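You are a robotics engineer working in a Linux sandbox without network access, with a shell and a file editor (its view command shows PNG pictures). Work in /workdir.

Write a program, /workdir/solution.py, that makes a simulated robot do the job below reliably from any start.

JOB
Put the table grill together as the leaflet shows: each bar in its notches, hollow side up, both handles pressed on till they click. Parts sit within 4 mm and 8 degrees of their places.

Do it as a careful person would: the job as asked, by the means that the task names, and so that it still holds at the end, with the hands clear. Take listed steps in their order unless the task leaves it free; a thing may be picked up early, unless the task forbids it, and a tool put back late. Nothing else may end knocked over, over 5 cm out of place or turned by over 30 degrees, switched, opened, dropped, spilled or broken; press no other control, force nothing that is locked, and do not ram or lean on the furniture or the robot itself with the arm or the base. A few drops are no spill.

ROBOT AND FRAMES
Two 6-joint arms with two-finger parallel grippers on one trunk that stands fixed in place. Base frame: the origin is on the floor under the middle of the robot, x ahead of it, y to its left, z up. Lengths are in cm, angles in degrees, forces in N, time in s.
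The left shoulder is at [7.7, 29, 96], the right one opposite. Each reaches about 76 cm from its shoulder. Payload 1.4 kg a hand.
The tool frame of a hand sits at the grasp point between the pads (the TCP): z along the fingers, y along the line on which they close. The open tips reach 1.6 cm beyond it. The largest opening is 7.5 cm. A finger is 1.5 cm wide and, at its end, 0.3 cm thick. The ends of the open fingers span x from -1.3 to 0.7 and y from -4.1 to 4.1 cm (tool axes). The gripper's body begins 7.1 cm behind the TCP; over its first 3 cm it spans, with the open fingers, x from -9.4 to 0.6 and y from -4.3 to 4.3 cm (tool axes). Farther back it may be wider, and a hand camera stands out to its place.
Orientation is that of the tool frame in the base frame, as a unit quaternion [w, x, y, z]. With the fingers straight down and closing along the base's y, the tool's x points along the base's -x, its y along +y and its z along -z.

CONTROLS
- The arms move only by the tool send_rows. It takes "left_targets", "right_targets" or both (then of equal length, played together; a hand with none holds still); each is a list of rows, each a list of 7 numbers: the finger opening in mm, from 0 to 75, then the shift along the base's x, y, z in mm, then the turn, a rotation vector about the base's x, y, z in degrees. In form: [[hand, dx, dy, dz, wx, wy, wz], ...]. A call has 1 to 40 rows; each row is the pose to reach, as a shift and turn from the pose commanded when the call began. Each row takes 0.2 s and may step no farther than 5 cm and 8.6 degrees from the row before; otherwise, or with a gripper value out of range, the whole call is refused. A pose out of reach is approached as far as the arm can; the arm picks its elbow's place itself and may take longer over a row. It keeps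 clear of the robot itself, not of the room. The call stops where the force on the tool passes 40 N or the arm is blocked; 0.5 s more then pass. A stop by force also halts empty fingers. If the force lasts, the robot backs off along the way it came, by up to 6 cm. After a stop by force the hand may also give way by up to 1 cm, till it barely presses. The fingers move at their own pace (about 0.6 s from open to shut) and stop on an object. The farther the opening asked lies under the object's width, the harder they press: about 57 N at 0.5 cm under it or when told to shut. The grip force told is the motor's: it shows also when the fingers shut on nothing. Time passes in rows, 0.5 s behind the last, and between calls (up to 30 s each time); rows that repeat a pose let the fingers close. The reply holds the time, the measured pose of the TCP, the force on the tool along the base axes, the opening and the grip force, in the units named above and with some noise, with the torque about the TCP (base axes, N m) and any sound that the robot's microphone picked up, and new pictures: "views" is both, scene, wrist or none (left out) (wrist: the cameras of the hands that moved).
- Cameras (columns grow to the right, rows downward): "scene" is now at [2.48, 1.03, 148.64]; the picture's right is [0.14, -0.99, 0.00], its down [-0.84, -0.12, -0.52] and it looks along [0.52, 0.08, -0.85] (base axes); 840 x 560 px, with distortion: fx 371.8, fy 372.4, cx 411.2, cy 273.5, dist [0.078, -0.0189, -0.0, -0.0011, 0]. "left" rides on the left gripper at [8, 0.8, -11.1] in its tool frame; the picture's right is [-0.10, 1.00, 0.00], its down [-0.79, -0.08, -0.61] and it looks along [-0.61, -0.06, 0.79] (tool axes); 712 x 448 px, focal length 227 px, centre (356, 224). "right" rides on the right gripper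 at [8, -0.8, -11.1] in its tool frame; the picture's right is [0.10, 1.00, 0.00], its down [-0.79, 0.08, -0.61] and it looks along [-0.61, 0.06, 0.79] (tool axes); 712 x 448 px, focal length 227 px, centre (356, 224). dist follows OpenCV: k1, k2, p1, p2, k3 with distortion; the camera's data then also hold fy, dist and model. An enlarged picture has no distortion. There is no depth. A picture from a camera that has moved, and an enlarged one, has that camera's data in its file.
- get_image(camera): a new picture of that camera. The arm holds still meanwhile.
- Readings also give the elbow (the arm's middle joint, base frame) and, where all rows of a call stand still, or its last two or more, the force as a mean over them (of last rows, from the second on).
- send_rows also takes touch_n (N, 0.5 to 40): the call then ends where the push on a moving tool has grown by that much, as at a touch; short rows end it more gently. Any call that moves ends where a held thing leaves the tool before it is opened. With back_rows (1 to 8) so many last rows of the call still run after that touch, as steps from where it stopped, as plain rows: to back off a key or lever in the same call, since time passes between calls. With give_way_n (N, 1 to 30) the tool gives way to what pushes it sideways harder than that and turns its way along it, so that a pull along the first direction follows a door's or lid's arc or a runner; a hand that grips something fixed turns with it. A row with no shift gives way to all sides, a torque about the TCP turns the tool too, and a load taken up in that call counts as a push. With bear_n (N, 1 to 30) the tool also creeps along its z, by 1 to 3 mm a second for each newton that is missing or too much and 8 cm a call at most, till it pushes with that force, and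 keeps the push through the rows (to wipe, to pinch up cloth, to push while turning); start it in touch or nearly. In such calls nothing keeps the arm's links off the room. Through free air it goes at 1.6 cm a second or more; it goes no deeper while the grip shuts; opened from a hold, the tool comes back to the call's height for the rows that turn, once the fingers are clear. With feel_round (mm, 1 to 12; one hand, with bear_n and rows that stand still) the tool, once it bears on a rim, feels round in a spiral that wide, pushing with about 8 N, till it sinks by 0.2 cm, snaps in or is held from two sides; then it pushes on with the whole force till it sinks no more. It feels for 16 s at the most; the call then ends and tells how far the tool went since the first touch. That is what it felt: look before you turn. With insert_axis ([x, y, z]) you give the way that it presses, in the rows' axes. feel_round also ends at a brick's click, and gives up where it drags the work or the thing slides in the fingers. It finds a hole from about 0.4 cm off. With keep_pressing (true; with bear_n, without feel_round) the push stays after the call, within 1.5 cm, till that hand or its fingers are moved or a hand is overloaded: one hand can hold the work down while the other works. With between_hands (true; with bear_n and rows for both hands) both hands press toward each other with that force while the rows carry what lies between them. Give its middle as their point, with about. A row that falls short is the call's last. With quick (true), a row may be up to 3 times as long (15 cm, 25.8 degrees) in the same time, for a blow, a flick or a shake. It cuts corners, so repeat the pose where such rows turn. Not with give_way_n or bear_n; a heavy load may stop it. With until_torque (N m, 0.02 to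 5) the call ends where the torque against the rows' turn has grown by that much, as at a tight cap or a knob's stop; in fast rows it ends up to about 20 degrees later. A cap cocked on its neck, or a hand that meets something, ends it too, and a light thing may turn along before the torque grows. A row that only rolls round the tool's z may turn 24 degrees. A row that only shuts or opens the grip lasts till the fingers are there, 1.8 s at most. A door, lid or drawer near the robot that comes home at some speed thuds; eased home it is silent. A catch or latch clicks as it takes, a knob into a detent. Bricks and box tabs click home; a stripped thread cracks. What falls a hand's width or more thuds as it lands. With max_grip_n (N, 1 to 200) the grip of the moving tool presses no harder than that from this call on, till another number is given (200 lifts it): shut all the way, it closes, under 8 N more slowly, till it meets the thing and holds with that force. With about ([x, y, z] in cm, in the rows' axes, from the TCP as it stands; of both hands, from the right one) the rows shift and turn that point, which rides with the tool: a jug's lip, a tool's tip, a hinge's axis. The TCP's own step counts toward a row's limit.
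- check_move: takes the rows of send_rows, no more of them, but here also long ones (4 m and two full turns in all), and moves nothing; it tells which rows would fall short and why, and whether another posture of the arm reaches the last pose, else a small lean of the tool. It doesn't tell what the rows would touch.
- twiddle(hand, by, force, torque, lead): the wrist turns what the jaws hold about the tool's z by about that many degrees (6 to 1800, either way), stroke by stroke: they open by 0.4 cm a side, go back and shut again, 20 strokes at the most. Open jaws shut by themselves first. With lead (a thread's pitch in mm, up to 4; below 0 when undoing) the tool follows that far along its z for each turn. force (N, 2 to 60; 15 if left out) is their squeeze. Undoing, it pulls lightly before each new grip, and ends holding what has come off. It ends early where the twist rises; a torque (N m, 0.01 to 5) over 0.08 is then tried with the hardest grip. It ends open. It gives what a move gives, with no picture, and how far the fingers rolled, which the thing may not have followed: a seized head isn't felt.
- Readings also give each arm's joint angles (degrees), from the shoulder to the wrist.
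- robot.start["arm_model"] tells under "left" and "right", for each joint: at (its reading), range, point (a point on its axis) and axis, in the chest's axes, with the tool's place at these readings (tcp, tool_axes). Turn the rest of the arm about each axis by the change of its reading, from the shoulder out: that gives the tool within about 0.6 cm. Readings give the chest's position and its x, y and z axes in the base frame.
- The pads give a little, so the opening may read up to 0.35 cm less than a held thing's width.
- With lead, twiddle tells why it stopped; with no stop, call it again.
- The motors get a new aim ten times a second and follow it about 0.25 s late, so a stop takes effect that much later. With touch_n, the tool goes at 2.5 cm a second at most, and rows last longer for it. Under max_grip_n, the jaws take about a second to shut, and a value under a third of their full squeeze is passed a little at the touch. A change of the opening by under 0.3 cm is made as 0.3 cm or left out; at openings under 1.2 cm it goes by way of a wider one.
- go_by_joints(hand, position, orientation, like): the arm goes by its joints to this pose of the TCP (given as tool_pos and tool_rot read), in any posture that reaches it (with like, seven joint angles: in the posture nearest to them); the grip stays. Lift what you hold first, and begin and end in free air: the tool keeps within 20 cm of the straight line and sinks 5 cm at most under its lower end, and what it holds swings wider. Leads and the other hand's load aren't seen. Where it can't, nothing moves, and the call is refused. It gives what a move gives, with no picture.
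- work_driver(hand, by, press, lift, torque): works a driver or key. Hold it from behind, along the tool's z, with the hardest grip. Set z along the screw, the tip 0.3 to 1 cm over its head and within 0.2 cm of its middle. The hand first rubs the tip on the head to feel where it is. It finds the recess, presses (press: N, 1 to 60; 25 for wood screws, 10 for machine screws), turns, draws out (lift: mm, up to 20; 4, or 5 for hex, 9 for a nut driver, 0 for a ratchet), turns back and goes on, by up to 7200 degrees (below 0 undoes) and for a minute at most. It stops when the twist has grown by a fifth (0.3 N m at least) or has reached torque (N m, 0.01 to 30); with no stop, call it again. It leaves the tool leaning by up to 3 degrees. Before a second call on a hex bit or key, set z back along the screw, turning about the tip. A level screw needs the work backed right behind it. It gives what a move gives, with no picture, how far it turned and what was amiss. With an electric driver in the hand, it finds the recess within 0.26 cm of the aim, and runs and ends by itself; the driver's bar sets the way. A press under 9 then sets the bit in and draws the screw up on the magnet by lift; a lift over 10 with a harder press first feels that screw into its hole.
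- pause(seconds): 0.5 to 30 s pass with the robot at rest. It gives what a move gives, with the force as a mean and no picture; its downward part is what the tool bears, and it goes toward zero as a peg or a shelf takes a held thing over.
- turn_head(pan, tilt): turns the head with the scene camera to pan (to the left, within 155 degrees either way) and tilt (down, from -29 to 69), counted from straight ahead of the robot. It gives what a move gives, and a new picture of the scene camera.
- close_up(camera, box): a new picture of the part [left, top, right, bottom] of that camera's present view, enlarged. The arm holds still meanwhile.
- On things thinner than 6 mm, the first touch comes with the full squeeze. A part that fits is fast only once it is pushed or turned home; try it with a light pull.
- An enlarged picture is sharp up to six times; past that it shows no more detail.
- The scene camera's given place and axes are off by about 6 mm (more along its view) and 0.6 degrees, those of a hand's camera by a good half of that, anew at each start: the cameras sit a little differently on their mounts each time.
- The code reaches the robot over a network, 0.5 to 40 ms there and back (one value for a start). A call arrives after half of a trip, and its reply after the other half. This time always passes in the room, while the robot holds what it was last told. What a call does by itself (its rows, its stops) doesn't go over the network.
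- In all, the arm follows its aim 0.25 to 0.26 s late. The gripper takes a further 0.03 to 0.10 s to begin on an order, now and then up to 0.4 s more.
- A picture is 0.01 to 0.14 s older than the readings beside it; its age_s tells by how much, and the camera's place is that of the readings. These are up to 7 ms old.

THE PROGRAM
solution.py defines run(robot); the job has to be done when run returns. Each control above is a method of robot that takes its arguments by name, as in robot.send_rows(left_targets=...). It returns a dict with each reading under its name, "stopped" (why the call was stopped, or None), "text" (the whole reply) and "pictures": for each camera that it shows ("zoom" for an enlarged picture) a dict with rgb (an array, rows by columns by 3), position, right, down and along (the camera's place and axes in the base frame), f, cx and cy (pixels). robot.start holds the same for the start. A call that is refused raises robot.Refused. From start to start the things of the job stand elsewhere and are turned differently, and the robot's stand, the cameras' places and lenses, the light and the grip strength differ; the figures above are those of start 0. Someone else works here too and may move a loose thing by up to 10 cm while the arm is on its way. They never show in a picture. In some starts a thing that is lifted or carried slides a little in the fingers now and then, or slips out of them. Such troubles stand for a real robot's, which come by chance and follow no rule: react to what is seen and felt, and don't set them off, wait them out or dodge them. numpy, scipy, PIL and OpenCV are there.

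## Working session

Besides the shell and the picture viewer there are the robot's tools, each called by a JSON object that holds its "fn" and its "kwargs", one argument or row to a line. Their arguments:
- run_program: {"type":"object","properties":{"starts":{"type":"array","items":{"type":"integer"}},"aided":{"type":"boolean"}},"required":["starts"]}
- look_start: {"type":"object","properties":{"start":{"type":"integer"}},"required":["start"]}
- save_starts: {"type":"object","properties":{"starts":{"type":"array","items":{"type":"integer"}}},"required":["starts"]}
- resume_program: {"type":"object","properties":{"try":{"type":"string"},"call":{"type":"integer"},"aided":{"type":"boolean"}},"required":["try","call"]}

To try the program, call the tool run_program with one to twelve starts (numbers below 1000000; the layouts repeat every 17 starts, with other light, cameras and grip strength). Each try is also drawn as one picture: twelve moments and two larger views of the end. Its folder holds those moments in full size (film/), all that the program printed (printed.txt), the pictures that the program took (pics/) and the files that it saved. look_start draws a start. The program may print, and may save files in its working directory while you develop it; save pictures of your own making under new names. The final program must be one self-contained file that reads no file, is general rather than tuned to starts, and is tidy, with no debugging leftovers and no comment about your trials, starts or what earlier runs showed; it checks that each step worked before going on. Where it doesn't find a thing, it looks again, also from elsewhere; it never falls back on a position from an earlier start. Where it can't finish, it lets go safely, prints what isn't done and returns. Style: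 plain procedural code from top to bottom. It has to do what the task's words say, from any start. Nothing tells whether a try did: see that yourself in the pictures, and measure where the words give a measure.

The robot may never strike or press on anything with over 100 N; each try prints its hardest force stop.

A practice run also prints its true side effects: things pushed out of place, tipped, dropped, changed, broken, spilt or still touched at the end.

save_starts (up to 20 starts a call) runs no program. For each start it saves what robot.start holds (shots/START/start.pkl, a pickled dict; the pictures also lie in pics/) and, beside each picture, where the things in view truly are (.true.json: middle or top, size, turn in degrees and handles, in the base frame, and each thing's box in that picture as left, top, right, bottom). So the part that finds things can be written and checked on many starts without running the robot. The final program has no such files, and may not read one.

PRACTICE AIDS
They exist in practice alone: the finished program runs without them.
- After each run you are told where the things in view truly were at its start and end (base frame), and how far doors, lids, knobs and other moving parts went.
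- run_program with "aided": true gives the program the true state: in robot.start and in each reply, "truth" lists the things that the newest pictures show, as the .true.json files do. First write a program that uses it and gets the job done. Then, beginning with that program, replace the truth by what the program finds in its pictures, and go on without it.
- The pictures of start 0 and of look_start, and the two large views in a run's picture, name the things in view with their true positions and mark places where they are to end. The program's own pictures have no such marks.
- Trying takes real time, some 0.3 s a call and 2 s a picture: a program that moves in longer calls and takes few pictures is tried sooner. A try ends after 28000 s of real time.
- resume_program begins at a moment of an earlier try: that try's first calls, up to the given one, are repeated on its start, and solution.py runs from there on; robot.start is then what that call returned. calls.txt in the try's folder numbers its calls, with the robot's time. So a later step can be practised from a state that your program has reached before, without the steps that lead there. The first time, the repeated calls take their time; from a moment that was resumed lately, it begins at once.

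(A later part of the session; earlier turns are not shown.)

```bash
cd /workdir; cat src/p3.py src/p4.py
```

```text
# ---------------------------------------------------------------- the survey by the head camera

CELL = .25
GRID = np.stack(np.meshgrid(np.arange(22, 94, CELL), np.arange(-60, 66, CELL), indexing='ij'), 2)
ON_TABLE = (.6, .6, .06, .3, .3, 5)  # likely errors of a part that lies flat
ASKEW = (.7, .7, .7, 7, 7, 5)  # and of one that lies on something


def grid_at(height):
    return np.dstack([GRID, np.full(GRID.shape[:2], TABLE + height)])


def top_view(view, layer, height):
    """A layer of the picture as seen from above, true for things at this height over the table."""
    pixels = np.float32(project(view, grid_at(height)))
    return cv2.remap(layer, pixels, None, cv2.INTER_LINEAR, borderMode=cv2.BORDER_REPLICATE)


def enlarged(robot, whole, corners):
    """An enlarged picture of the head camera that covers these points."""
    pixels = project(whole, corners)
    low, high = np.maximum(pixels.min(0), 0), np.minimum(pixels.max(0), whole['size'])
    return robot.close_up(camera='scene', box=[int(v) for v in (*low, *high)])['pictures']['zoom']


def stitched(tiles):
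    """Joins enlarged pictures that were taken from one place."""
    f = max(tile['f'] for tile in tiles)
    corners = np.array([(np.array([u, v]) - (tile['cx'], tile['cy'])) * f / tile['f']
                        for tile in tiles for u, v in ((0, 0), tile['rgb'].shape[1::-1])])
    centre, size = -corners.min(0), np.ptp(corners, axis=0).astype(int)
    total, weights = 0, 1e-6
    for tile in tiles:
        scale = f / tile['f']
        shift = centre - .5 - scale * (np.array([tile['cx'], tile['cy']]) - .5)
        ramp = np.minimum(np.arange(tile['rgb'].shape[1]), np.arange(tile['rgb'].shape[1])[::-1]) + 1.
        layers = np.float32(np.dstack([tile['rgb'], np.ones(tile['rgb'].shape[:2])]) * ramp[:, None])
        layers = cv2.warpAffine(layers, np.column_stack([scale * np.eye(2), shift]), tuple(size), flags=cv2.INTER_CUBIC)
        total, weights = total + layers[..., :3], weights + np.maximum(layers[..., 3:], 0)
    return dict(tiles[0], rgb=np.clip(total / weights, 0, 255), f=f, cx=centre[0], cy=centre[1])


def colour_layers(view):
    """How much each pixel looks like steel, copper or black paint, judged against the table's wood."""
    image = view['image']
    warmth, light = image[..., 0] - image[..., 2], image[..., 1]
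    warmth, light = (layer - np.median(top_view(view, layer, 0)[40:170, 110:390]) for layer in (warmth, light))
    steel, copper = np.clip(-warmth / .15 - .3, 0, 1), np.clip(warmth / .15 - .6, 0, 1)
    black = steel * np.clip(-light / .3 - .7, 0, 1)
    odd = np.maximum(steel, copper) > .8
    wood = cv2.erode(np.uint8(top_view(view, np.float32(~odd & (light > -.3)), 0) > .5), np.ones((5, 5), np.uint8))
    labels, stats = cv2.connectedComponentsWithStats(wood)[1:3]
    large = (wood > 0) & (stats[labels, cv2.CC_STAT_AREA] > stats[1:, cv2.CC_STAT_AREA].max() / 10)
    return {'grill': black, 'pan': steel, 'grate': steel, 'gutter': steel, 'bar': steel,
            'cup': copper, 'handle': copper, 'odd': odd, 'dim': light < -.12,
            'table': silhouette(wood.shape[::-1], [np.argwhere(large)[:, ::-1]])}


def silhouette(size, outlines):
    mask = np.zeros(size[::-1], np.uint8)
    for pixels in outlines:
        cv2.fillConvexPoly(mask, cv2.convexHull(np.int32(pixels * 8)), 1, shift=3)
    return mask


def covered(view, kind, place):
    return silhouette(view['size'], [project(view, apply(place, solid)) for solid in SHAPES[kind]['solids']])


def unexplained(view, things):
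    """The pixels that belong to none of these things."""
    known = sum(covered(view, thing['kind'], thing['pose']) for thing in things)
    return cv2.dilate(known, np.ones((7, 7), np.uint8)) == 0


def contrast_mask(mask, width):
    """Weights that take the mean inside the mask less the mean of a band around it."""
    band = cv2.dilate(mask, np.ones((2 * width + 1,) * 2, np.uint8)) - mask
    return np.float32(mask / max(mask.sum(), 1) - band / max(band.sum(), 1))


def guesses(view, kind, colours, table):
    """Poses on the table where the colours suit this kind of part, best first."""
    height, eye = (6 if kind == 'grill' else 1.3), view['pose'][:3, 3]
    top = top_view(view, colours, height)
    half = int((SHAPES[kind]['radius'] + 3) / CELL)
    yaws = {'grill': range(-40, 41, 5), 'cup': [0], 'handle': range(0, 180, 20)}.get(kind, range(0, 180, 4))
    scores = []
    for yaw in yaws:
        rays = [apply(resting(kind, 55, 0, yaw), solid) - eye for solid in SHAPES[kind]['solids']]
        shadows = [eye + ray * (TABLE + height - eye[2]) / ray[:, 2:] - (55, 0, 0) for ray in rays]
        mask = silhouette((2 * half + 1,) * 2, [shadow[:, 1::-1] / CELL + half for shadow in shadows])
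        scores.append(cv2.filter2D(top, -1, contrast_mask(mask, 4)))
    best, which = np.max(scores, 0) * table * (GRID[..., 0] < 88), np.argmax(scores, 0)
    found = []
    while best.max() > .25 and len(found) < COUNTS[kind] + (4 if kind in LONG else 2):
        cell = np.unravel_index(best.argmax(), best.shape)
        found.append(resting(kind, *GRID[cell], yaws[which[cell]]))
        outline = (apply(found[-1], SHAPES[kind]['corners'])[:, :2] - GRID[0, 0]) / CELL
        best[cv2.dilate(silhouette(best.shape[::-1], [outline[:, ::-1]]), np.ones((7, 7), np.uint8)) > 0] = 0
    return found


def obstacle_points(view, layers, things):
    """Points on whatever else stands on the table: columns that are unlike bare wood from foot to top."""
    unknown = unexplained(view, things)
    tops = cv2.morphologyEx(np.float32(layers['odd'] & unknown), cv2.MORPH_OPEN, np.ones((7, 7), np.uint8))
    sides = np.float32((layers['odd'] | layers['dim']) & unknown)
    standing, heights = layers['table'] > 0, np.zeros(GRID.shape[:2])
    for height in np.arange(0, 8.1, .5):
        standing &= top_view(view, sides, height) > .5
        heights[standing & (top_view(view, tops, height) > .5)] = height
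    heights, cells = cv2.dilate(heights, np.ones((3, 3), np.uint8))[::3, ::3], GRID[::3, ::3]
    return np.vstack([np.column_stack([cells[heights > drop], TABLE + heights[heights > drop] - drop])
                      for drop in np.arange(0, 8, 1.5)])


def new_thing(kind, place):
    return {'kind': kind, 'pose': place, 'slot': None}


def bodies_of(things):
    return [(SHAPES[thing['kind']], thing['pose']) for thing in things]


def assembly(world):
    """The grill and the parts that sit in it."""
    return [thing for thing in world['things'] if thing['kind'] == 'grill' or thing['slot'] is not None]


def head_view(robot, world, pan):
    """One large picture of the table, with the camera's pose trued up on the grill, and the grill's pose."""
    world['head'] = make_view(robot.turn_head(pan=pan, tilt=55)['pictures']['scene'])
    view = make_view(stitched([enlarged(robot, world['head'], box((24, 95), ys, (TABLE,)))
                               for ys in ((0, 66), (-60, 8))]))
    known, bodies, layers = world['things'][0]['pose'], bodies_of(assembly(world)), colour_layers(view)
    fits = [fit(view, [(shape, guess @ inv(known) @ place) for shape, place in bodies], guess, (1, 1, 1.2, .8, .8, 3))
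            for guess in [known, *guesses(view, 'grill', layers['grill'], layers['table'])]]
    seen, score = max(fits, key=second)
    if score < .5:
        raise Trouble('the grill is not to be seen')
    grill = resting('grill', *seen[:2, 3], yaw_of(seen))
    view['pose'] = world['head']['pose'] = grill @ inv(seen) @ view['pose']
    return view, grill


def overlap(kind, place, other):
    """Whether a part at this place would share its room with another thing."""
    points = apply(inv(other['pose']) @ place, SHAPES[kind]['points'])
    corners = SHAPES[other['kind']]['corners']
    return ((points > corners.min(0) - .2) & (points < corners.max(0) + .2)).all(1).mean() > .3


def best_lie(view, kind, place, screens):
    """The evidence and the pose for a part about here, which may lie any way up, flat or askew."""
    x, y, _ = apply(place, SHAPES[kind]['middle'])
    starts = [resting(kind, x, y, yaw_of(place) + turn, roll) for roll in ROLLS[kind]
              for turn in (range(0, 180, 30) if kind in ROUND and roll % 180 else [0])]
    tries = [(start, ON_TABLE, 1) for start in starts]
    tries += [(moved(start, (0, 0, 1)), ASKEW, .7) for start in starts if kind not in ROUND]
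    fits = [(fit_part(view, kind, start, spread, screens)[0], trust) for start, spread, trust in tries]
    return max(((trust * evidence(view, kind, found, screens), found) for found, trust in fits), key=first)


def find_on_table(view, layers, things, fallen):
    """Adds the parts that are still missing from things: those that lie as usual, or else those that fell."""
    screens, unknown, candidates = bodies_of(things), unexplained(view, things), []
    for kind in missing(things):
        colours = layers[kind] * unknown if fallen else layers[kind]
        for guess in guesses(view, kind, colours, layers['table']):
            if fallen:
                place = best_lie(view, kind, guess, screens)[1]
                score = match(view, SHAPES[kind], place, screens)
            else:
                place, score = max((fit_part(view, kind, moved(guess, (0, 0, 0, 0, 0, turn)), ON_TABLE, screens)
                                    for turn in ((0, 180) if kind == 'handle' else (0,))), key=second)
            colour = (contrast_mask(covered(view, kind, place), 6) * colours).sum()
            if score > .52 and score + colour > 1.13 or fallen and score > .65 and colour > .15:
                candidates.append((score + colour, kind, place))
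    for _, kind, place in sorted(candidates, key=first, reverse=True):
        if kind in missing(things) and not any(overlap(kind, place, other) for other in things[1:]):
            things.append(new_thing(kind, place))


def missing(things):
    return [kind for kind, count in COUNTS.items() if sum(thing['kind'] == kind for thing in things) < count]


# ---------------------------------------------------------------- the arms

UPPER, FORE, WRIST, HAND, OFFSET, BEND = 26.4, 25.22, 7.38, 16.65, 4.4, 13.76
LOW = np.array([-148, -88, 2, -88, 2, -118.])
HIGH = np.array([173, 118, 175, 88, 178, 118.])
BODY_FRONT = 15.3  # low down, the hand has to stay ahead of this x
PARKED = np.array([-65, 10, 85, 70, 90, 0.])
STIFFNESS = np.array([80, 80, 80, 10, 10, 10.])  # in N m per radian
PLAY = np.array([.18, .1, .04, .05, .05, .05])  # how far a link can be to either side of its motor
FRICTION = np.array([.6, .4, .85, .85, .72, .7])  # how far a moving link trails its command
LOAD_FRICTION = np.array([0, 3.5, .5, .4, .65, 0])  # how that grows with the joint's give under load
SCATTER = np.array([.08, .15, .25, .2, .12, .12])  # how much it differs from move to move
TOLERANCE = np.array([.05, .05, .2, .9, .9, .45])
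MISREADING = np.array([.7, 1.2, 1.2, 2, 2, 2.5, .8, .8, .6])  # likely error of each joint and of the arm's place


def tool(place, yaw, tilt, lean=0):
    """Fingers down and closing across the yaw, then tilted forward about their closing line."""
    return flat(*place, yaw) @ pose(turn=(lean, 0, 0)) @ pose(turn=(0, 180 - tilt, 0))


def forward(side, joints):
    pitch = joints[1] + joints[2] + joints[3]
    links = np.radians([joints[1], joints[1] + joints[2] - BEND, pitch])
    lengths = (UPPER, FORE, WRIST)
    return (flat(6, 30 * side, 96, -side * joints[0])
            @ pose((2 + np.sin(links) @ lengths, 0, np.cos(links) @ lengths), (0, pitch, 0))
            @ pose(turn=(side * (90 - joints[4]), 0, 0)) @ pose(turn=(0, 0, -side * joints[5]))
            @ pose((OFFSET, 0, HAND)))


def inverse(side, poses):
    """Joint angles for an array of tool poses, and the reach that is to spare."""
    x, y, z, place = np.moveaxis(poses[..., :3, :], -1, 0)
    wrist = place - HAND * z - OFFSET * x - (6, 30 * side, 96)
    bearing = np.arctan2(wrist[..., 1], wrist[..., 0])
    ahead = np.stack([np.cos(bearing), np.sin(bearing), 0 * bearing], -1)
    pitch = np.arctan2((z * ahead).sum(-1), z[..., 2]) % (2 * np.pi)
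    out = (wrist * ahead).sum(-1) - 2 - WRIST * np.sin(pitch)
    up = wrist[..., 2] - WRIST * np.cos(pitch)
    elbow = np.arccos(np.clip((out ** 2 + up ** 2 - UPPER ** 2 - FORE ** 2) / (2 * UPPER * FORE), -1, .985))
    shoulder = np.arctan2(out, up) - np.arctan2(FORE * np.sin(elbow), UPPER + FORE * np.cos(elbow))
    axis = np.cos(pitch)[..., None] * ahead - np.sin(pitch)[..., None] * (0, 0, 1)
    joints = [-side * bearing, shoulder, elbow, pitch - shoulder - elbow,
              side * np.arcsin(np.clip(np.cross(ahead, z)[..., 2], -1, 1)),
              side * np.arctan2((axis * y).sum(-1), (axis * x).sum(-1))]
    return np.degrees(np.stack(joints, -1)) + (0, 0, BEND, -BEND, 90, 0), UPPER + FORE - np.hypot(out, up)


def true_pose(arm, joints=None):
    """Where the tool really is at these motor angles, as far as the hand camera has shown."""
    joints = arm['joints'] if joints is None else joints
    return moved(forward(arm['side'], joints + arm['error'][:6]), arm['error'][6:])


def joints_for(arm, poses):
    poses = np.array(poses)
    poses[..., :3, 3] -= arm['error'][6:]
    joints, spare = inverse(arm['side'], poses)
    return joints - arm['error'][:6], spare


def jacobian(arm, joints, hold=np.eye(4)):
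    """How the tool, or a frame that it holds, moves for a degree of each joint."""
    here = true_pose(arm, joints) @ hold
    return np.column_stack([step_between(here, true_pose(arm, joints + .01 * unit) @ hold) / .01 for unit in np.eye(6)])


def give(arm, joints, force):
    """How far each joint yields to a force at the held part, or at the tool."""
    return np.degrees(np.degrees(force @ jacobian(arm, joints, arm['hold'])[:3] / 100) / STIFFNESS)


def new_arm(name, side):
    return {'name': name, 'side': side, 'joints': PARKED, 'error': np.zeros(9), 'doubt': np.diag(MISREADING ** 2),
            'extra': np.zeros((3, 6)), 'opening': 7.5, 'load': None, 'hold': np.eye(4), 'parked': False,
            'clicked': False}


def take_readings(arm, reply):
    name = arm['name']
    motors = np.delete(reply[name + '_joint angles'], 2)
    miss = reply[name + '_tool_pos'] - forward(arm['side'], motors)[:3, 3]
    arm['motors'] = motors + np.linalg.pinv(jacobian(arm, motors)[:3], .05) @ miss
    arm['joints'] = np.clip(arm['joints'], arm['motors'] - PLAY, arm['motors'] + PLAY)
    arm['gap'] = reply[name + '_opening']


def rows_between(side, start, end):
    """Joint commands that lead from start to end in steps which a row can take."""
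    step = step_between(forward(side, start), forward(side, end))
    if norm(step[:3]) < 4.8 and norm(step[3:]) < 6.3:
        return [end]
    return rows_between(side, start, (start + end) / 2) + rows_between(side, (start + end) / 2, end)


def send(robot, arm, commands):
    """Sends joint commands as rows, and notices stops, clicks and a lost load."""
    name, side = arm['name'], arm['side']
    rows = [row for pair in zip([arm['command'], *commands], commands) for row in rows_between(side, *pair)]
    arm['parked'] = False
    while rows:
        batch, rows, origin = rows[:20], rows[20:], forward(side, arm['command'])
        steps = [step_between(origin, forward(side, row)) * (10, 10, 10, 1, 1, 1) for row in batch]
        targets = [[10. * arm['opening'], *step.tolist()] for step in steps]
        reply = robot.send_rows(views='none', **{name + '_targets': targets})
        take_readings(arm, reply)
        arm['command'] = arm['motors'] if reply['stopped'] else batch[-1]
        arm['clicked'] |= 'snap' in reply['text'] or 'click' in reply['text']
        if arm['load'] and ('left the tool' in reply['text'] or arm['gap'] < arm['grasp']['width'] - .7):
            raise Trouble('the %s slipped out of the fingers' % let_go(arm)['kind'])
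        if reply['stopped']:
            raise Trouble('the %s arm %s' % (name, reply['stopped']))


def let_go(arm):
    """Notes that the hand no longer holds its part, and gives that part."""
    thing = arm['load']
    arm.update(load=None, hold=np.eye(4))
    return thing


def weight_of(arm):
    return WEIGHTS[arm['load']['kind']] if arm['load'] else 0


def command_for(arm, joints, heading=np.zeros(6, int)):
    """The command that bears the load at these angles, and overcomes the friction along the heading."""
    soft = give(arm, joints, (0, 0, -1))
    lead = heading * (FRICTION + LOAD_FRICTION * abs(soft)) + arm['extra'][heading, range(6)]
    return joints - (weight_of(arm) + .3) * soft + lead


def drive(robot, arm, path, free=True):
    """Follows joint angles and then rests; a move through free air teaches how far to lead each joint."""
    path = np.clip([arm['joints'], *path], LOW, HIGH)
    commands, heading = [], np.zeros(6, int)
    for index, joints in enumerate(path):
        change = path[min(index + 2, len(path) - 1)] - joints
        heading = np.where(abs(change) > .01, np.sign(change), heading).astype(int)
        commands.append(command_for(arm, joints, heading))
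    resting_command = command_for(arm, path[-1]) + 2.5 * PLAY * heading
    send(robot, arm, commands + [commands[-1]] + [resting_command] * free)
    arm['joints'] = np.clip(path[max(len(path) - 4, 0)], arm['motors'] - PLAY, arm['motors'] + PLAY)
    if free and abs(path[-1] - arm['joints']).max() > 6:
        arm['command'] = arm['motors']
        raise Trouble('the %s arm fell short' % arm['name'])
    if free:
        short = np.clip(path[-1] - arm['joints'], -.8, .8) * abs(heading)
        arm['extra'][heading, range(6)] = np.clip(arm['extra'][heading, range(6)] + .5 * short, -1.2, 1.2)


def push_down(robot, arm, force):
    """Leads the joints just so far that the hand pushes straight down with this force, then eases off."""
    idle, newton = command_for(arm, arm['joints']), give(arm, arm['joints'], (0, 0, -1))
    forces = np.linspace(0, weight_of(arm) + force, int(force / 3) + 4)[1:]
    forces = [*forces, forces[-1], forces[-1], *np.maximum(forces[::-1], weight_of(arm)), weight_of(arm)]
    send(robot, arm, [idle + push * newton for push in forces])


def eased(count):
    return (1 - np.cos(np.pi * np.arange(1, count + 1) / count)) / 2


def travel(robot, arm, *waypoints):
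    """Straight lines through the waypoints."""
    ends = []
    for place in (true_pose(arm), *waypoints):
        yaw, lean, pitch = Rotation.from_matrix(place[:3, :3]).as_euler('ZXY', degrees=True)
        bearing = np.degrees(np.arctan2(place[1, 3] - 30 * arm['side'], place[0, 3] - 6))
        ends.append(np.r_[place[:3, 3], bearing + (yaw - bearing + 180) % 360 - 180, 180 - pitch % 360, lean])
    poses = []
    for start, end in zip(ends, ends[1:]):
        count = int(max(norm((end - start)[:3]) / 2.8, norm((end - start)[3:]) / 4)) + 2
        poses += [tool(row[:3], *row[3:]) for row in start + eased(count)[:, None] * (end - start)]
    drive(robot, arm, joints_for(arm, poses)[0])


def carried(arm, joints=None):
    """The pose of the held part, or of the tool if it is empty."""
    return true_pose(arm, joints) @ arm['hold']


def tolerance(arm):
    return TOLERANCE * (1, 1, 1, 1, 1, 20 if arm['load'] and arm['load']['kind'] in ROUND else 1)


def misfit(arm, goal, joints=None):
    return norm(step_between(carried(arm, joints), goal) / tolerance(arm))


def fine_step(arm, goal):
    """Joint angles for a nearby goal. On the last bit, only joints that gain more than they scatter take part."""
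    slopes = jacobian(arm, arm['joints'], arm['hold']) / tolerance(arm)[:, None]
    miss = step_between(carried(arm), goal) / tolerance(arm)
    sizes, choices = norm(slopes, axis=0), []
    scatter = SCATTER * sizes * (1 if norm(goal[:3, 3] - carried(arm)[:3, 3]) < .8 else .4)
    for used in map(np.array, list(itertools.product((0, 1), repeat=6))[1:]):
        gain = np.linalg.solve((slopes * used).T @ (slopes * used) + np.diag((.025 * sizes) ** 2), (slopes * used).T)
        choices.append((miss @ (miss - slopes @ gain @ miss) + used @ scatter ** 2, gain))
    gain = min(choices, key=first)[1]
    joints = arm['joints'] + gain @ miss
    return joints + gain @ (step_between(carried(arm, joints), goal) / tolerance(arm))


def glide(robot, arm, joints, free=True):
    """One short and slow move."""
    count = int(norm(carried(arm, joints)[:3, 3] - carried(arm)[:3, 3]) / .8) + 1
    drive(robot, arm, arm['joints'] + eased(count)[:, None] * (joints - arm['joints']), free)


def settle(robot, arm, goal, limit=3.0, rounds=4):
    """Corrects the held part, or the empty tool, towards the goal; tells whether there is no more to gain."""
    for _ in range(rounds):
        joints = fine_step(arm, goal)
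        if misfit(arm, goal) ** 2 - misfit(arm, goal, joints) ** 2 < limit ** 2:
            return True
        glide(robot, arm, joints)
    return False


def on_arc(arm, gate, height):
    """The pose about this high over the gate from which the shoulder alone lowers the load through it."""
    slope = jacobian(arm, arm['joints'], arm['hold'])[:, 1]
    return moved(gate, slope / slope[2] * np.clip(carried(arm)[2, 3] - gate[2, 3], height - .1, height + .3))


def sink(robot, arm, level):
    """Lowers the load to this level with the shoulder alone, whose scatter is then along the way."""
    slope = jacobian(arm, arm['joints'], arm['hold'])[2, 1]
    glide(robot, arm, arm['joints'] + np.eye(6)[1] * (level - carried(arm)[2, 3]) / slope, free=False)


def set_fingers(robot, arm, opening):
    arm['opening'] = opening
    send(robot, arm, [command_for(arm, arm['joints'])] * 3)


def go_to_park(robot, arm):
    """Moves by joints to the parking place, which also fixes the commanded pose anew."""
    place = forward(arm['side'], PARKED)
    x, y, z, w = Rotation.from_matrix(place[:3, :3]).as_quat().tolist()
    take_readings(arm, robot.go_by_joints(hand=arm['name'], position=place[:3, 3].tolist(), orientation=[w, x, y, z]))
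    arm.update(command=PARKED, parked=True)


@functools.lru_cache
def hand_shape(opening, with_camera=True):
    """Fingers, body and camera in the tool frame, with a margin round all but the fingers."""
    camera = [apply(pose((8.05, 0, -11.06), (0, -37.7, 0)), box((-1.6, 1.6), (-2.5, 2.5), (-3.4, -.2))),
              box((0, 8), (-2, 2), (-15.5, -12.5))]
    return make_shape(finger_shapes(opening) + [box((-9.7, .9), (-4.6, 4.6), (-20, -6.8))] + camera * with_camera, 2)


def hand_view(robot, arm):
    """A picture of the hand camera, and the parts of the hand that screen it."""
    view, place = make_view(robot.get_image(camera=arm['name'])['pictures'][arm['name']]), true_pose(arm)
    view['pose'] = place @ arm['mount']
    return view, [(hand_shape(round(arm['gap'], 1), False), place)]


def locate(arm, view, screens, things):
    """Matches the known things to a hand picture, and so learns how the arm misreads its pose."""
    if len(visible_edges(view, bodies_of(things), screens)) < 100:
        return screens
    slopes = np.hstack([jacobian(arm, arm['joints']), np.eye(6)[:, :3]])
    doubt = arm['doubt'] + np.diag((.25 * MISREADING) ** 2)
    spread = np.sqrt(np.diag(slopes @ doubt @ slopes.T))
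    camera = view['pose']
    frame, score = fit(view, bodies_of(things), camera, spread, screens)
    if score < .45:
        raise Trouble('the %s hand camera does not show what it should' % arm['name'])
    view['pose'] = camera @ inv(frame) @ camera
    gain = doubt @ slopes.T @ inv(slopes @ doubt @ slopes.T + 1e-6 * np.eye(6))
    for _ in range(3):
        arm['error'] = arm['error'] + gain @ step_between(true_pose(arm), view['pose'] @ inv(arm['mount']))
    arm['doubt'] = doubt - gain @ slopes @ doubt
    return [(shape, view['pose'] @ inv(camera) @ place) for shape, place in screens]


def calibrate(robot, world, arm):
    """Finds the hand camera's place from the outline of the fingers, and the arm's from the table."""
    arm['opening'] = 7.5
    grill = world['things'][0]['pose']
    travel(robot, arm, tool((44, grill[1, 3] / 2 + 12 * arm['side'], TABLE + 22), -10 * arm['side'], 15))
    reply = robot.get_image(camera=arm['name'])
    view, place = make_view(reply['pictures'][arm['name']]), forward(arm['side'], arm['joints'])
    fingers = make_shape(finger_shapes(arm['gap']), .15)
    body = make_shape([box((-9.4, 1), (-8, 8), (-10, -4.5))], 5)
    frame, score = fit(view, [(fingers, place)], view['pose'], (.3, .3, .3, .2, .2, .2), [(body, place)],
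                       outline_only=True)
    arm['mount'] = inv(place) @ view['pose'] @ (inv(frame) @ view['pose'] if score > .5 else np.eye(4))
    view['pose'] = true_pose(arm) @ arm['mount']
    locate(arm, view, [(hand_shape(7.5, False), true_pose(arm))], world['things'])
```

```bash
cd /workdir; cat src/p5.py
```

```text
# ---------------------------------------------------------------- choosing hands, grasps and stopovers

# Where the parts belong, in the grill's frame and in the leaflet's order.
SLOTS = ([('pan', flat(0, 0, 3.9)), ('grate', flat(0, 0, 6.33)), ('cup', flat(-10.3, 0, 3.0)),
          ('gutter', flat(-9.36, 0, 7.16, 90))] + [('bar', flat(0, y, 9.08)) for y in NOTCHES]
         + [('handle', flat(0, y, 9.7)) for y in (-14.33, 14.33)])

# The way in, from the slot: where a part waits first, and then for each narrow passage
# the height at which it is lined up and the height at which it has to be right.
WAITS = {'pan': (-.3, 0, 8.2), 'grate': (0, 0, 6.2), 'cup': (-1.6, 0, 2.4), 'gutter': (-1.6, 0, 2.4),
         'bar': (0, 0, 3.4), 'handle': (0, 0, 3.8)}
GATES = {'pan': [(3.0, 2.2), (1.3, .7), (.45, 0)], 'grate': [(4.8, 3.9), (1.2, .2)], 'cup': [(1.2, .5)],
         'gutter': [(1.35, .65), (.4, 0)], 'bar': [(2.0, 1.25)], 'handle': [(2.5, 1.8)]}
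FINGERTIP = pose((.62, 0, 1.42))


# The roll at which a part is laid down when it was taken upright, on its side or upside down.
# From a slant it tips on to the next better lie by itself.
LAID_AT = {'cup': (0, 90, 118), 'gutter': (0, 28, 118), 'bar': (0, 28, 118), 'handle': (0, 88.5, 88.5)}


def grasp(kind, place, yaw, tilt, opening, width, cost=0.0, roll=None, release=None):
    """A grasp, given for the part as it rests on the table, and kept in the part's frame."""
    return {'pose': inv(resting(kind, 0, 0, 0, roll)) @ tool(np.add(place, (0, 0, TABLE)), yaw, tilt),
            'opening': opening, 'width': width, 'release': release or opening,
            'cost': cost + .004 * max(tilt - 36, 0) ** 2}


GRASPS = {
    'pan': [grasp('pan', (-.4, 0, 2.1), 0, tilt, 7, 5) for tilt in range(30, 50, 2)],
    'grate': ([grasp('grate', (-.4, 0, 2.2), 0, tilt, 7, 4.76) for tilt in range(30, 52, 3)]
              + [grasp('grate', (0, -1, 2.2), 90, tilt, 3, .82) for tilt in range(30, 52, 3)]),
    'cup': ([grasp('cup', (-.3, 0, 2.7), 0, tilt, 5.6, 3.9) for tilt in range(10, 50, 6)]
            + [grasp('cup', (0, -.6, 2.4), yaw, tilt, 5.6, 3.9, 1, 90)
               for yaw in (90, -90) for tilt in range(-35, 36, 7)]
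            + [grasp('cup', (0, 0, 2.6), yaw, tilt, 5.6, 3.9, 1, 180) for yaw in (90, -90) for tilt in (-15, 30, 40)]),
    'gutter': ([grasp('gutter', (-2.6, y, 2.0), 0, tilt, 1.5, .15, .001 * (tilt - 15) ** 2)
                for y in (1.14, -1.14) for tilt in range(-25, 40, 10)]
               + [grasp('gutter', (-x, 0, 2.0), 0, tilt, width + 1.4, width, 1, roll)
                  for roll, width in ((90, 1.6), (-90, 1.6), (180, 2.4)) for x in (3, 7) for tilt in (0, 15, 30)]),
    'bar': ([grasp('bar', (-x, 0, 2.45), 0, tilt, 3.4, 2, .03 * x * x, release=2.6)
             for x in (2, 3.5, 5) for tilt in (10, 20, 30, 38, 44, 50)]
            + [grasp('bar', (-3.5, y, 3.0), 0, tilt, 1.3, .2, 5) for y in (.92, -.92) for tilt in (15, 30, 44)]
            + [grasp('bar', (-7.3, 0, 2.05), 0, tilt, 3.4, 2.05, 1, roll)
               for roll in (90, -90, 180) for tilt in (-15, 0, 15, 30)]),
    'handle': ([grasp('handle', (0, .3, 2.05), yaw, tilt, 4.4, 2.8) for yaw in (90, -90) for tilt in range(-30, 31, 5)]
               + [grasp('handle', (-.3, 0, 3.2), 0, tilt, 4.4, 2.9, 1, 0) for tilt in (15, 30, 45)]),
}


def twins(kind, place):
    """The turns about its own axis that leave a part at this place looking the same."""
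    step = 10 if kind in ROUND and abs(place[2, 2]) > .7 else 180
    return np.array([flat(0, 0, 0, yaw) for yaw in range(0, 360, step)])


def points_of(thing):
    return apply(thing['pose'], SHAPES[thing['kind']]['points'])


def on_table(thing):
    return points_of(thing)[:, 2].min() < TABLE + 2.5


def all_but(things, *left_out):
    return [thing for thing in things if not any(thing is other for other in left_out)]


def solid_points(world, *left_out):
    return np.vstack([world['obstacles'], *map(points_of, all_but(world['things'], *left_out))])


def gap_to(shape, place, points):
    """The distance from the shape at this place to the nearest of the points, up to 2 cm."""
    local, corners = apply(inv(place), points), shape['corners']
    near = ((local > corners.min(0) - 2) & (local < corners.max(0) + 2)).all(1)
    return depth(shape, local[near]).min(initial=2)


def barrier(margin, least, scale):
    return np.where(margin > least, (scale / np.maximum(margin, least)) ** 2, np.inf)


def reach_cost(arm, poses, rise):
    """Grows as tool poses, or the poses this much higher, come near the limits of the arm."""
    raised = poses.copy()
    raised[..., 2, 3] += rise
    joints, spare = joints_for(arm, np.array([poses, raised]))
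    margin = np.minimum(joints - LOW, np.minimum(HIGH, (75, *HIGH[1:])) - joints).min((0, -1))
    return barrier(spare.min(0), .3, 1.5) + barrier(margin, 3, 7)


def room_cost(place, opening, points):
    """Grows as the hand, on its way down to this pose, comes near the table, the robot or the points."""
    hand = hand_shape(opening)
    points = points[norm(points - place[:3, 3], axis=1) < 25]
    over_table = apply(place, np.vstack(hand['solids'][4:]))[:, 2].min() - TABLE
    gap = gap_to(hand, place, np.vstack([points - (0, 0, up) for up in (0, 2.5, 5, 8)]))
    before_robot = apply(place, hand['corners'])[:, 0].min() - BODY_FRONT
    return barrier(min(over_table, before_robot, gap), .12, .4)


def grasp_costs(arm, kind, place, rise, points=None, fingers='opening'):
    """For each grasp of a part at this place: the cost, and the best of the tool poses that give it."""
    poses = place @ twins(kind, place)[:, None] @ np.array([option['pose'] for option in GRASPS[kind]])
    costs = np.where(poses[..., 2, 2] < -.1, reach_cost(arm, poses, rise), np.inf)
    if points is not None:
        for twin, index in np.argwhere(np.isfinite(costs)):
            costs[twin, index] += room_cost(poses[twin, index], GRASPS[kind][index][fingers], points)
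    best, each = costs.argmin(0), np.arange(costs.shape[1])
    return costs[best, each] + [option['cost'] / 2 for option in GRASPS[kind]], poses[best, each]


def rests_on_rim(kind, place):
    """Whether a pan or grate at this place in the grill's frame lies firmly on the rim."""
    points = SHAPES['grill']['points']
    points = apply(inv(place), points[points[:, 2] > RIM - .01])[:, :2]
    points = points[(abs(points) < SHAPES[kind]['points'][:, :2].max(0) - .9).all(1)]
    return len(points) > 5 and ConvexHull(points, qhull_options='QJ').equations[:, 2].max() < -1.6


@functools.lru_cache
def rim_spots(kind):
    spots = [flat(x, y, RIM, yaw) for x in range(-6, 1, 2) for y in range(-10, 11, 2) for yaw in range(-80, 91, 10)]
    return [spot for spot in spots if rests_on_rim(kind, spot)]


def lie_of(thing):
    """0 for a part that is upright, 1 for one on its side, 2 for one that is upside down."""
    return int(np.digitize(-thing['pose'][2, 2], (-.7, .7)))


def must_be_tipped(thing):
    return lie_of(thing) > (thing['kind'] in ROUND)


def stopovers(world, thing):
    """Places where a part could be laid down for a while."""
    kind, grill = thing['kind'], world['things'][0]['pose']
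    if kind in FLAT:
        return [grill @ spot for spot in rim_spots(kind)]
    roll = LAID_AT[kind][lie_of(thing)]
    yaws = range(0, 360, 30) if roll else range(0, 180, 20) if kind in LONG else [0]
    return [resting(kind, x, y, yaw, roll) for x in range(34, 62, 3) for y in range(-36, 45, 3) for yaw in yaws]


def is_free(world, kind, spot, points):
    """Whether a part can lie at this stopover: on the rim, or well on the table and clear of all else."""
    if spot[2, 3] > TABLE + 5:
        return True
    cells = np.int32((apply(spot, SHAPES[kind]['points'])[:, :2] - GRID[0, 0]) / CELL)
    if (cells < 0).any() or not world['table'][tuple(cells.T)].all():
        return False
    return gap_to(SHAPES[kind], spot, np.column_stack([points[:, :2], np.full(len(points), TABLE + 1)])) > 1.5


def plan_move(world, thing, goal, keep_clear=np.zeros((0, 3))):
    """The next leg for a part: straight to the goal, or to a stopover from where the goal is easier.

    With no goal, to any stopover. Gives the cost of the whole way, the arm, the grasp, and
    the tool's poses for taking and for leaving the part; the last item tells a stopover."""
    kind, arms, points = thing['kind'], world['arms'], solid_points(world, thing)
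    rise = WAITS[kind][2]
    take, take_poses = map(np.array, zip(*[grasp_costs(arm, kind, thing['pose'], 4, points) for arm in arms]))

    def leg(cost, leave, leave_poses, stopover):
        a, g = np.unravel_index((take + leave).argmin(), take.shape)
        return {'cost': take[a, g] + leave[a, g] + cost, 'arm': arms[a], 'grasp': GRASPS[kind][g],
                'take': take_poses[a, g], 'leave': leave_poses[a, g], 'stopover': stopover}

    def onward(costs):
        return 0 if goal is None else (costs + seat).min() + 2

    best = {'cost': np.inf}
    if goal is not None:
        seat, seat_poses = map(np.array, zip(*[grasp_costs(arm, kind, goal, rise, points, 'release') for arm in arms]))
        best = leg(0, seat, seat_poses, False)
    if best['cost'] < 9 or not np.isfinite(take.min()):
        return best
    spots = stopovers(world, thing)
    rough = [np.array([grasp_costs(arm, kind, spot, 3)[0] for arm in arms]) for spot in spots]
    bounds = [(take + costs).min() + onward(costs) for costs in rough]
    tried = 0
    for index in np.argsort(bounds):
        if bounds[index] >= best['cost'] or tried >= (25 if best['cost'] < 30 else 120):
            break
        if is_free(world, kind, spots[index], np.vstack([points, keep_clear])):
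            tried += 1
            costs, poses = map(np.array, zip(*[grasp_costs(arm, kind, spots[index], 3, points) for arm in arms]))
            best = min(best, leg(onward(costs), costs, poses, True), key=lambda item: item['cost'])
    return best


def lies_loose(thing):
    return thing['kind'] != 'grill' and thing['slot'] is None


def pulls(arm, thing, points):
    """Ways to get at a part: where it lies, or for a flat one, after a pull with the fingertips towards the robot.

    Each has its cost, the tool's poses during the pull, and the bodies that need room."""
    kind, place = thing['kind'], thing['pose']
    bearing = np.degrees(np.arctan2(place[1, 3] - 30 * arm['side'], place[0, 3] - 6))
    ways = itertools.product((0, -20, 20), range(4, 17, 2)) if kind in FLAT else []
    for swing, distance in [(0, 0), *ways]:
        back = -flat(0, 0, 0, bearing + swing)[:3, 0]
        shifts = np.linspace(0, distance, distance // 2 + 1)[:, None] * back
        costs, poses = grasp_costs(arm, kind, moved(place, shifts[-1]), 4, points)
        cost, path = 2 * costs.min() + .1 * distance + .02 * abs(swing), []
        room = [(hand_shape(GRASPS[kind][costs.argmin()]['opening']), poses[costs.argmin()])]
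        if distance and cost < 20:
            inset = (SHAPES[kind]['points'].max(0) / (abs(back @ place[:3, :3]) + 1e-9))[:2].min() - 3
            tools = np.array([[tool(place[:3, 3] + inset * back + shift, bearing + swing, tilt) @ inv(FINGERTIP)
                               for tilt in range(26, 48)] for shift in shifts])
            efforts = reach_cost(arm, tools, 4) + np.arange(22) / 15
            path = [row[effort.argmin()] for row, effort in zip(tools, efforts)]
            room += [(hand_shape(0), step) for step in path]
            room += [(SHAPES[kind], moved(place, shift)) for shift in shifts[1:]]
            cost += efforts[0].min() + barrier(min(gap_to(shape, step, points) for shape, step in room[1:]), .4, 1)
        yield {'cost': cost, 'arm': arm, 'path': path, 'room': room}


def plan_access(world, thing):
    """The best way to get at a part that is hard to take, with the loose parts that must give way first."""
    others = [other for other in world['things'] if lies_loose(other) and other is not thing]
    points = solid_points(world, thing, *others)
    ways = [way for arm in world['arms'] for way in pulls(arm, thing, points) if way['cost'] < 40]
    for way in ways:
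        way['blockers'] = [other for other in others
                           if any(gap_to(shape, place, points_of(other)) < .7 for shape, place in way['room'])]
    return min(ways, key=lambda way: way['cost'] + 3 * len(way['blockers']), default=None)


def way_out(world, arm):
    """Tool poses that slide a part which was just gripped on the table out from under whatever overhangs it."""
    shape, place, points = SHAPES[arm['load']['kind']], carried(arm), solid_points(world, arm['load'])
    shadow = points[points[:, 2] > TABLE + 2.5] * (1, 1, 0) + (0, 0, place[2, 3] + .1)
    if not on_table(arm['load']) or gap_to(shape, place, shadow) > .4:
        return []
    for distance, lift, bearing in itertools.product(range(1, 12), (2.6, .9), range(0, 360, 30)):
        shifts = np.linspace(0, distance, distance + 1)[:, None] * flat(0, 0, 0, bearing)[:3, 0]
        path = np.array([moved(true_pose(arm), shift + (0, 0, lift)) for shift in shifts])
        if (gap_to(shape, moved(place, shifts[-1]), shadow) > 1 and np.isfinite(reach_cost(arm, path[-1], 4))
                and all(gap_to(shape, step @ arm['hold'], points) > .2 for step in path)
                and gap_to(hand_shape(arm['grasp']['opening']), path[-1], points) > .2):
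            return [path[0], path[-1]]
    return []
```

```bash
cd /workdir; cat src/p6.py
```

```text
# ---------------------------------------------------------------- taking and placing

# How a part can sit off, and how it can slide, between flat pads; along and about the tool's axes.
IN_HAND, SLID = (.1, .04, .1, .4, 1, .4), (.4, .08, .4, 1, 5, 1)
NUDGES = .22 * np.array([(0, 0, 0), (-1, 0, 0), (1, 0, 0), (0, 1, 0), (0, -1, 0)])


def raised(place, height):
    return moved(place, (0, 0, height))


def drawn_back(place, distance):
    """The tool pose, shifted level towards the side of its camera."""
    return moved(place, np.r_[distance * place[:2, 0] / norm(place[:2, 0]), 0])


def cruising(world, arm, place):
    """The tool pose, raised until the hand and its load pass over everything."""
    points = hand_shape(7.5)['corners']
    if arm['load']:
        points = np.vstack([points, apply(arm['hold'], SHAPES[arm['load']['kind']]['points'])])
    top = solid_points(world, arm['load'])[:, 2].max()
    return raised(place, max(top + 3 - apply(place, points)[:, 2].min(), 0))


def approach(robot, world, arm, goal):
    """Up, across and down to the goal."""
    travel(robot, arm, cruising(world, arm, true_pose(arm)), cruising(world, arm, goal), goal)


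def park(robot, world, arm):
    if not arm['parked']:
        if 'command' in arm:
            travel(robot, arm, cruising(world, arm, true_pose(arm)), true_pose(arm, PARKED))
        go_to_park(robot, arm)


def is_there(view, kind, place, screens):
    """Whether the picture shows the part at this place; a long one has to end where it should."""
    if kind in LONG and len(visible_edges(view, [(ends_of(kind), place)], screens)) >= 20:
        if match(view, ends_of(kind), place, screens) < .35:
            return False
    return match(view, SHAPES[kind], place, screens) > .5


def refit(view, kind, place, screens):
    """A part's pose near this place, and its score: as high and level as before, unless another fits much better."""
    level = fit_part(view, kind, place, ON_TABLE, screens)
    anyhow = fit_part(view, kind, place, (.6, .6, .5, 4, 4, 4), screens)
    return level if level[1] > anyhow[1] - .08 else anyhow


def is_seated(place, goal, limit):
    return norm(place[:3, 3] - goal[:3, 3]) < limit and place[2, 2] > np.cos(np.radians(3.5))


def look_at_part(robot, world, arm, thing):
    """Finds a resting part again with the hand camera."""
    view, screens = hand_view(robot, arm)
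    screens = locate(arm, view, screens, world['things']) + bodies_of(all_but(world['things'], thing))
    place = refit(view, thing['kind'], thing['pose'], screens)[0]
    if not is_there(view, thing['kind'], place, screens):
        raise Trouble('the %s is no longer where it was' % thing['kind'])
    thing['pose'] = place


def look_at_load(robot, arm, landmarks):
    """Finds the hand among the landmarks, and whether the part has slid in it."""
    shape, hold = SHAPES[arm['load']['kind']], arm['hold']
    view, screens = hand_view(robot, arm)
    *hand, _ = locate(arm, view, screens + [(shape, carried(arm))], landmarks)
    to_tool = arm['mount'] @ inv(view['pose'])
    view['pose'] = arm['mount']
    screens = [(other, to_tool @ place) for other, place in hand + bodies_of(landmarks)]
    seen, whole = (len(visible_edges(view, [(shape, hold)], these)) for these in (screens, screens[:1]))
    if seen > .7 * whole:
        steady = fit(view, [(shape, hold)], np.eye(4), IN_HAND, screens, rough=False)
        slid = fit(view, [(shape, hold)], np.eye(4), SLID, screens)
        change, score = steady if steady[1] > slid[1] - .05 else slid
        if score > .5:
            arm['hold'] = change @ hold


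def come_near(robot, world, arm, thing, goal, opening):
    """Brings the empty hand over the goal, a little back so that its camera sees the part well."""
    if 'mount' not in arm:
        calibrate(robot, world, arm)
    arm['opening'] = opening
    approach(robot, world, arm, drawn_back(raised(goal, 5), 2))
    look_at_part(robot, world, arm, thing)


def line_up(robot, arm, gate, height, limit=1.8):
    """Corrects the load, or the empty tool, until it stands ready to sink through the gate."""
    for _ in range(7):
        if settle(robot, arm, on_arc(arm, gate, height), limit, 1):
            break


def pick(robot, world, thing, leg):
    arm, option = leg['arm'], leg['grasp']
    thing['pose'] = leg['take'] @ inv(option['pose'])
    come_near(robot, world, arm, thing, leg['take'], option['opening'])
    settle(robot, arm, raised(thing['pose'] @ option['pose'], 2.4), 6, 2)
    look_at_part(robot, world, arm, thing)
    goal = thing['pose'] @ option['pose']
    line_up(robot, arm, raised(goal, .7), 1.5, 3.5)
    sink(robot, arm, goal[2, 3] + .1)
    settle(robot, arm, goal, 6, 2)
    set_fingers(robot, arm, 0)
    if abs(arm['gap'] - option['width']) > .5:
        set_fingers(robot, arm, option['opening'])
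        raise Trouble('the fingers missed the %s' % thing['kind'])
    offset = step_between(np.eye(4), inv(true_pose(arm)) @ goal) * (1, 0, 1, 0, 1, 0)
    arm.update(load=thing, grasp=option, hold=moved(np.eye(4), offset) @ inv(option['pose']),
               origin=thing['pose'], clicked=False)
    detour = way_out(world, arm)
    if detour:
        travel(robot, arm, *detour)
    settle(robot, arm, raised(carried(arm), 2.5), 10, 2)
    look_at_load(robot, arm, all_but(world['things'], thing))


def pull_nearer(robot, world, thing, way):
    """Sets the shut fingertips on a flat part and draws it towards the robot."""
    arm, path = way['arm'], way['path']
    come_near(robot, world, arm, thing, path[0], 0)
    settle(robot, arm, raised(path[0], 1 if thing['kind'] == 'grate' else 2.4), 5, 3)
    glide(robot, arm, joints_for(arm, path[0])[0], free=False)
    pull = (path[-1] - path[0])[:3, 3] * (1, 1, 0)
    joints = joints_for(arm, path)[0]
    joints = [joints[0]] * 3 + [row for pair in zip(joints, joints[1:]) for row in np.linspace(*pair, 4)[1:]]
    forces = [4 * np.clip((index - 2) / 3, 0, 1) * pull / norm(pull) - (0, 0, min(index + 2, 4))
              for index in range(len(joints))]
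    send(robot, arm, [command_for(arm, row) + give(arm, row, force) for row, force in zip(joints, forces)])
    send(robot, arm, [command_for(arm, arm['joints'])] * 2)
    settle(robot, arm, raised(true_pose(arm), 3), rounds=1)


def release(robot, arm, distance):
    """Opens the fingers and draws them off, as steeply as their pads allow."""
    let_go(arm)
    set_fingers(robot, arm, arm['grasp']['release'])
    closing = true_pose(arm)[:3, 1]
    way = (0, 0, 1) - closing[2] * closing
    settle(robot, arm, moved(true_pose(arm), distance * way / norm(way)), rounds=1)


def lay_down(robot, world, arm, goal):
    """Lays the held part on the table or on the grill's rim."""
    approach(robot, world, arm, raised(goal, 2.5) @ inv(arm['hold']))
    arm['load']['pose'] = goal
    settle(robot, arm, raised(goal, .7), 6, 3)
    sink(robot, arm, goal[2, 3] - .3)
    push_down(robot, arm, 1)
    release(robot, arm, 3)


def lower(robot, arm, goal, nudge, landmarks):
    """Lets the load down through its gates, nudged aside at the upper ones; tells whether it got to the bottom."""
    kind = arm['load']['kind']
    levels = [max(narrow - .7, height) for (_, narrow), (height, _) in zip(GATES[kind], GATES[kind][1:])] + [-.15]
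    for index, ((height, narrow), level) in enumerate(zip(GATES[kind], levels)):
        gate = moved(raised(goal, narrow), nudge * (narrow > 0))
        line_up(robot, arm, gate, height - narrow)
        if index == 0:
            look_at_load(robot, arm, landmarks)
            line_up(robot, arm, gate, height - narrow)
        sink(robot, arm, goal[2, 3] + level)
        if carried(arm)[2, 3] > goal[2, 3] + narrow + .8:
            return False
    push_down(robot, arm, 1.5)
    return carried(arm)[2, 3] - goal[2, 3] < {'handle': 1.2, 'grate': .8}.get(kind, .5)


def press_home(robot, arm):
    """Pushes the held part down, harder each time, until it clicks."""
    for force in (23, 28, 33):
        try:
            push_down(robot, arm, force)
        except Trouble as trouble:
            print(trouble)
        if arm['clicked'] or not arm['load']:
            return


def sits_well(robot, arm, thing, goal, landmarks):
    """Whether the hand camera shows the part level and in the middle of its slot; notes where it is."""
    kind = thing['kind']
    if kind == 'bar':
        settle(robot, arm, drawn_back(true_pose(arm), 3), rounds=1)
    view, screens = hand_view(robot, arm)
    screens = locate(arm, view, screens + [(SHAPES[kind], goal)], landmarks)[:-1] + bodies_of(landmarks)
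    thing['pose'], score = refit(view, kind, goal, screens)
    return score > .45 and is_seated(thing['pose'], goal, .38)


def put_in(robot, world, arm, goal):
    """Seats the held part at the goal and lets go; tells whether it then sits as it should."""
    thing, landmarks = arm['load'], assembly(world)
    kind = thing['kind']
    approach(robot, world, arm, moved(goal, landmarks[0]['pose'][:3, :3] @ WAITS[kind]) @ inv(arm['hold']))
    thing['pose'] = goal
    look_at_load(robot, arm, landmarks)
    if kind in ('cup', 'gutter', 'pan'):
        settle(robot, arm, raised(goal, WAITS[kind][2]), 8, 2)
    if not any(lower(robot, arm, goal, nudge, landmarks) for nudge in NUDGES):
        raise Trouble('the %s does not go down into its place' % kind)
    if kind == 'handle':
        press_home(robot, arm)
    if arm['load']:
        release(robot, arm, WAITS[kind][2] + 1)
    return arm['clicked'] if kind == 'handle' else sits_well(robot, arm, thing, goal, landmarks)


# ---------------------------------------------------------------- the job

def clear_hands(robot, world):
    """Lays back what a hand still holds, and takes both arms out of the way."""
    for arm in world['arms']:
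        if arm['load']:
            lay_down(robot, world, arm, arm['origin'])
        park(robot, world, arm)


def survey(robot, world, pan):
    """Finds everything anew, and checks that the parts on top of the grill still sit in their slots."""
    view, grill = head_view(robot, world, pan)
    layers = colour_layers(view)
    shift = grill @ inv(world['things'][0]['pose'])
    things = [thing for thing in world['things'] if thing['kind'] == 'grill' or not on_table(thing)]
    for thing in things:
        thing['pose'] = shift @ thing['pose']
    for thing in things[1:]:
        if lies_loose(thing) or thing['kind'] not in FLAT:
            place, score = refit(view, thing['kind'], thing['pose'], bodies_of(all_but(things, thing)))
            if score < .5:
                things = all_but(things, thing)
            elif lies_loose(thing) or not is_seated(place, grill @ SLOTS[thing['slot']][1], .55):
                thing.update(pose=place, slot=None)
    for fallen in (False, True):
        find_on_table(view, layers, things, fallen)
    world.update(things=things, obstacles=obstacle_points(view, layers, things),
                 table=cv2.erode(layers['table'], np.ones((21, 21), np.uint8)))


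def inspect(robot, world, thing):
    """Finds how a part lies on the table, in a strongly enlarged picture; tells whether it is there at all."""
    kind, screens = thing['kind'], bodies_of(all_but(world['things'], thing))
    span = (-SHAPES[kind]['radius'] - 4, SHAPES[kind]['radius'] + 4)
    view = make_view(enlarged(robot, world['head'], thing['pose'][:3, 3] + box(span, span, (0,))))
    amount, thing['pose'] = best_lie(view, kind, thing['pose'], screens)
    return amount > 0


def move(robot, world, thing, leg, slot):
    """Takes a part to a stopover or into the slot."""
    arm, goal = leg['arm'], leg['leave'] @ inv(leg['grasp']['pose'])
    pick(robot, world, thing, leg)
    if leg['stopover']:
        lay_down(robot, world, arm, goal)
    elif put_in(robot, world, arm, goal):
        thing['slot'] = slot
    else:
        raise Trouble('the %s does not sit as it should' % thing['kind'])


def advance(robot, world, slot):
    """Makes the next move that brings a part nearer to this slot."""
    kind, goal = SLOTS[slot][0], world['things'][0]['pose'] @ SLOTS[slot][1]
    loose = sorted((thing for thing in world['things'] if thing['kind'] == kind and lies_loose(thing)),
                   key=lambda thing: (-max(points_of(thing)[:, 2].max(), TABLE + 3.2), thing['pose'][1, 3]))
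    legs = []
    for thing in loose:
        if not on_table(thing) or inspect(robot, world, thing):
            legs.append((plan_move(world, thing, None if must_be_tipped(thing) else goal), thing))
            if legs[-1][0]['cost'] < 12:
                break
    if not legs:
        raise Trouble('no %s is to be seen' % kind)
    leg, thing = min(legs, key=lambda item: item[0]['cost'])
    way = plan_access(world, thing) if leg['cost'] >= 12 else None
    if way and way['blockers']:
        room = np.vstack([apply(place, shape['points']) for shape, place in way['room']])
        legs = [(plan_move(world, other, None, room), other) for other in way['blockers']]
        leg, thing = min(legs + [(leg, thing)], key=lambda item: item[0]['cost'])
    if way and way['path'] and thing['kind'] == kind:
        pull_nearer(robot, world, thing, way)
    elif np.isfinite(leg['cost']):
        move(robot, world, thing, leg, slot)
    else:
        raise Trouble('there is no way to take the %s' % kind)


def open_slots(world):
    filled = [thing['slot'] for thing in world['things']]
    return [slot for slot in range(len(SLOTS)) if slot not in filled]


def run(robot):
    world = {'arms': [new_arm('left', 1), new_arm('right', -1)], 'things': [new_thing('grill', flat(58, 0, TABLE))],
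             'obstacles': np.zeros((0, 3))}
    tries, failures = np.zeros(len(SLOTS)), 0
    while failures < 9:
        try:
            clear_hands(robot, world)
            survey(robot, world, (0, 10, -10)[failures % 3])
            if not open_slots(world) or tries.max() >= 10 or failures >= 7:
                break
            tries[open_slots(world)[0]] += 1
            advance(robot, world, open_slots(world)[0])
            failures = 0
        except (Trouble, robot.Refused) as trouble:
            print(trouble)
            failures += 1
    for slot in open_slots(world):
        print('not done: the %s of step %d is not in its place' % (SLOTS[slot][0], slot + 1))
```

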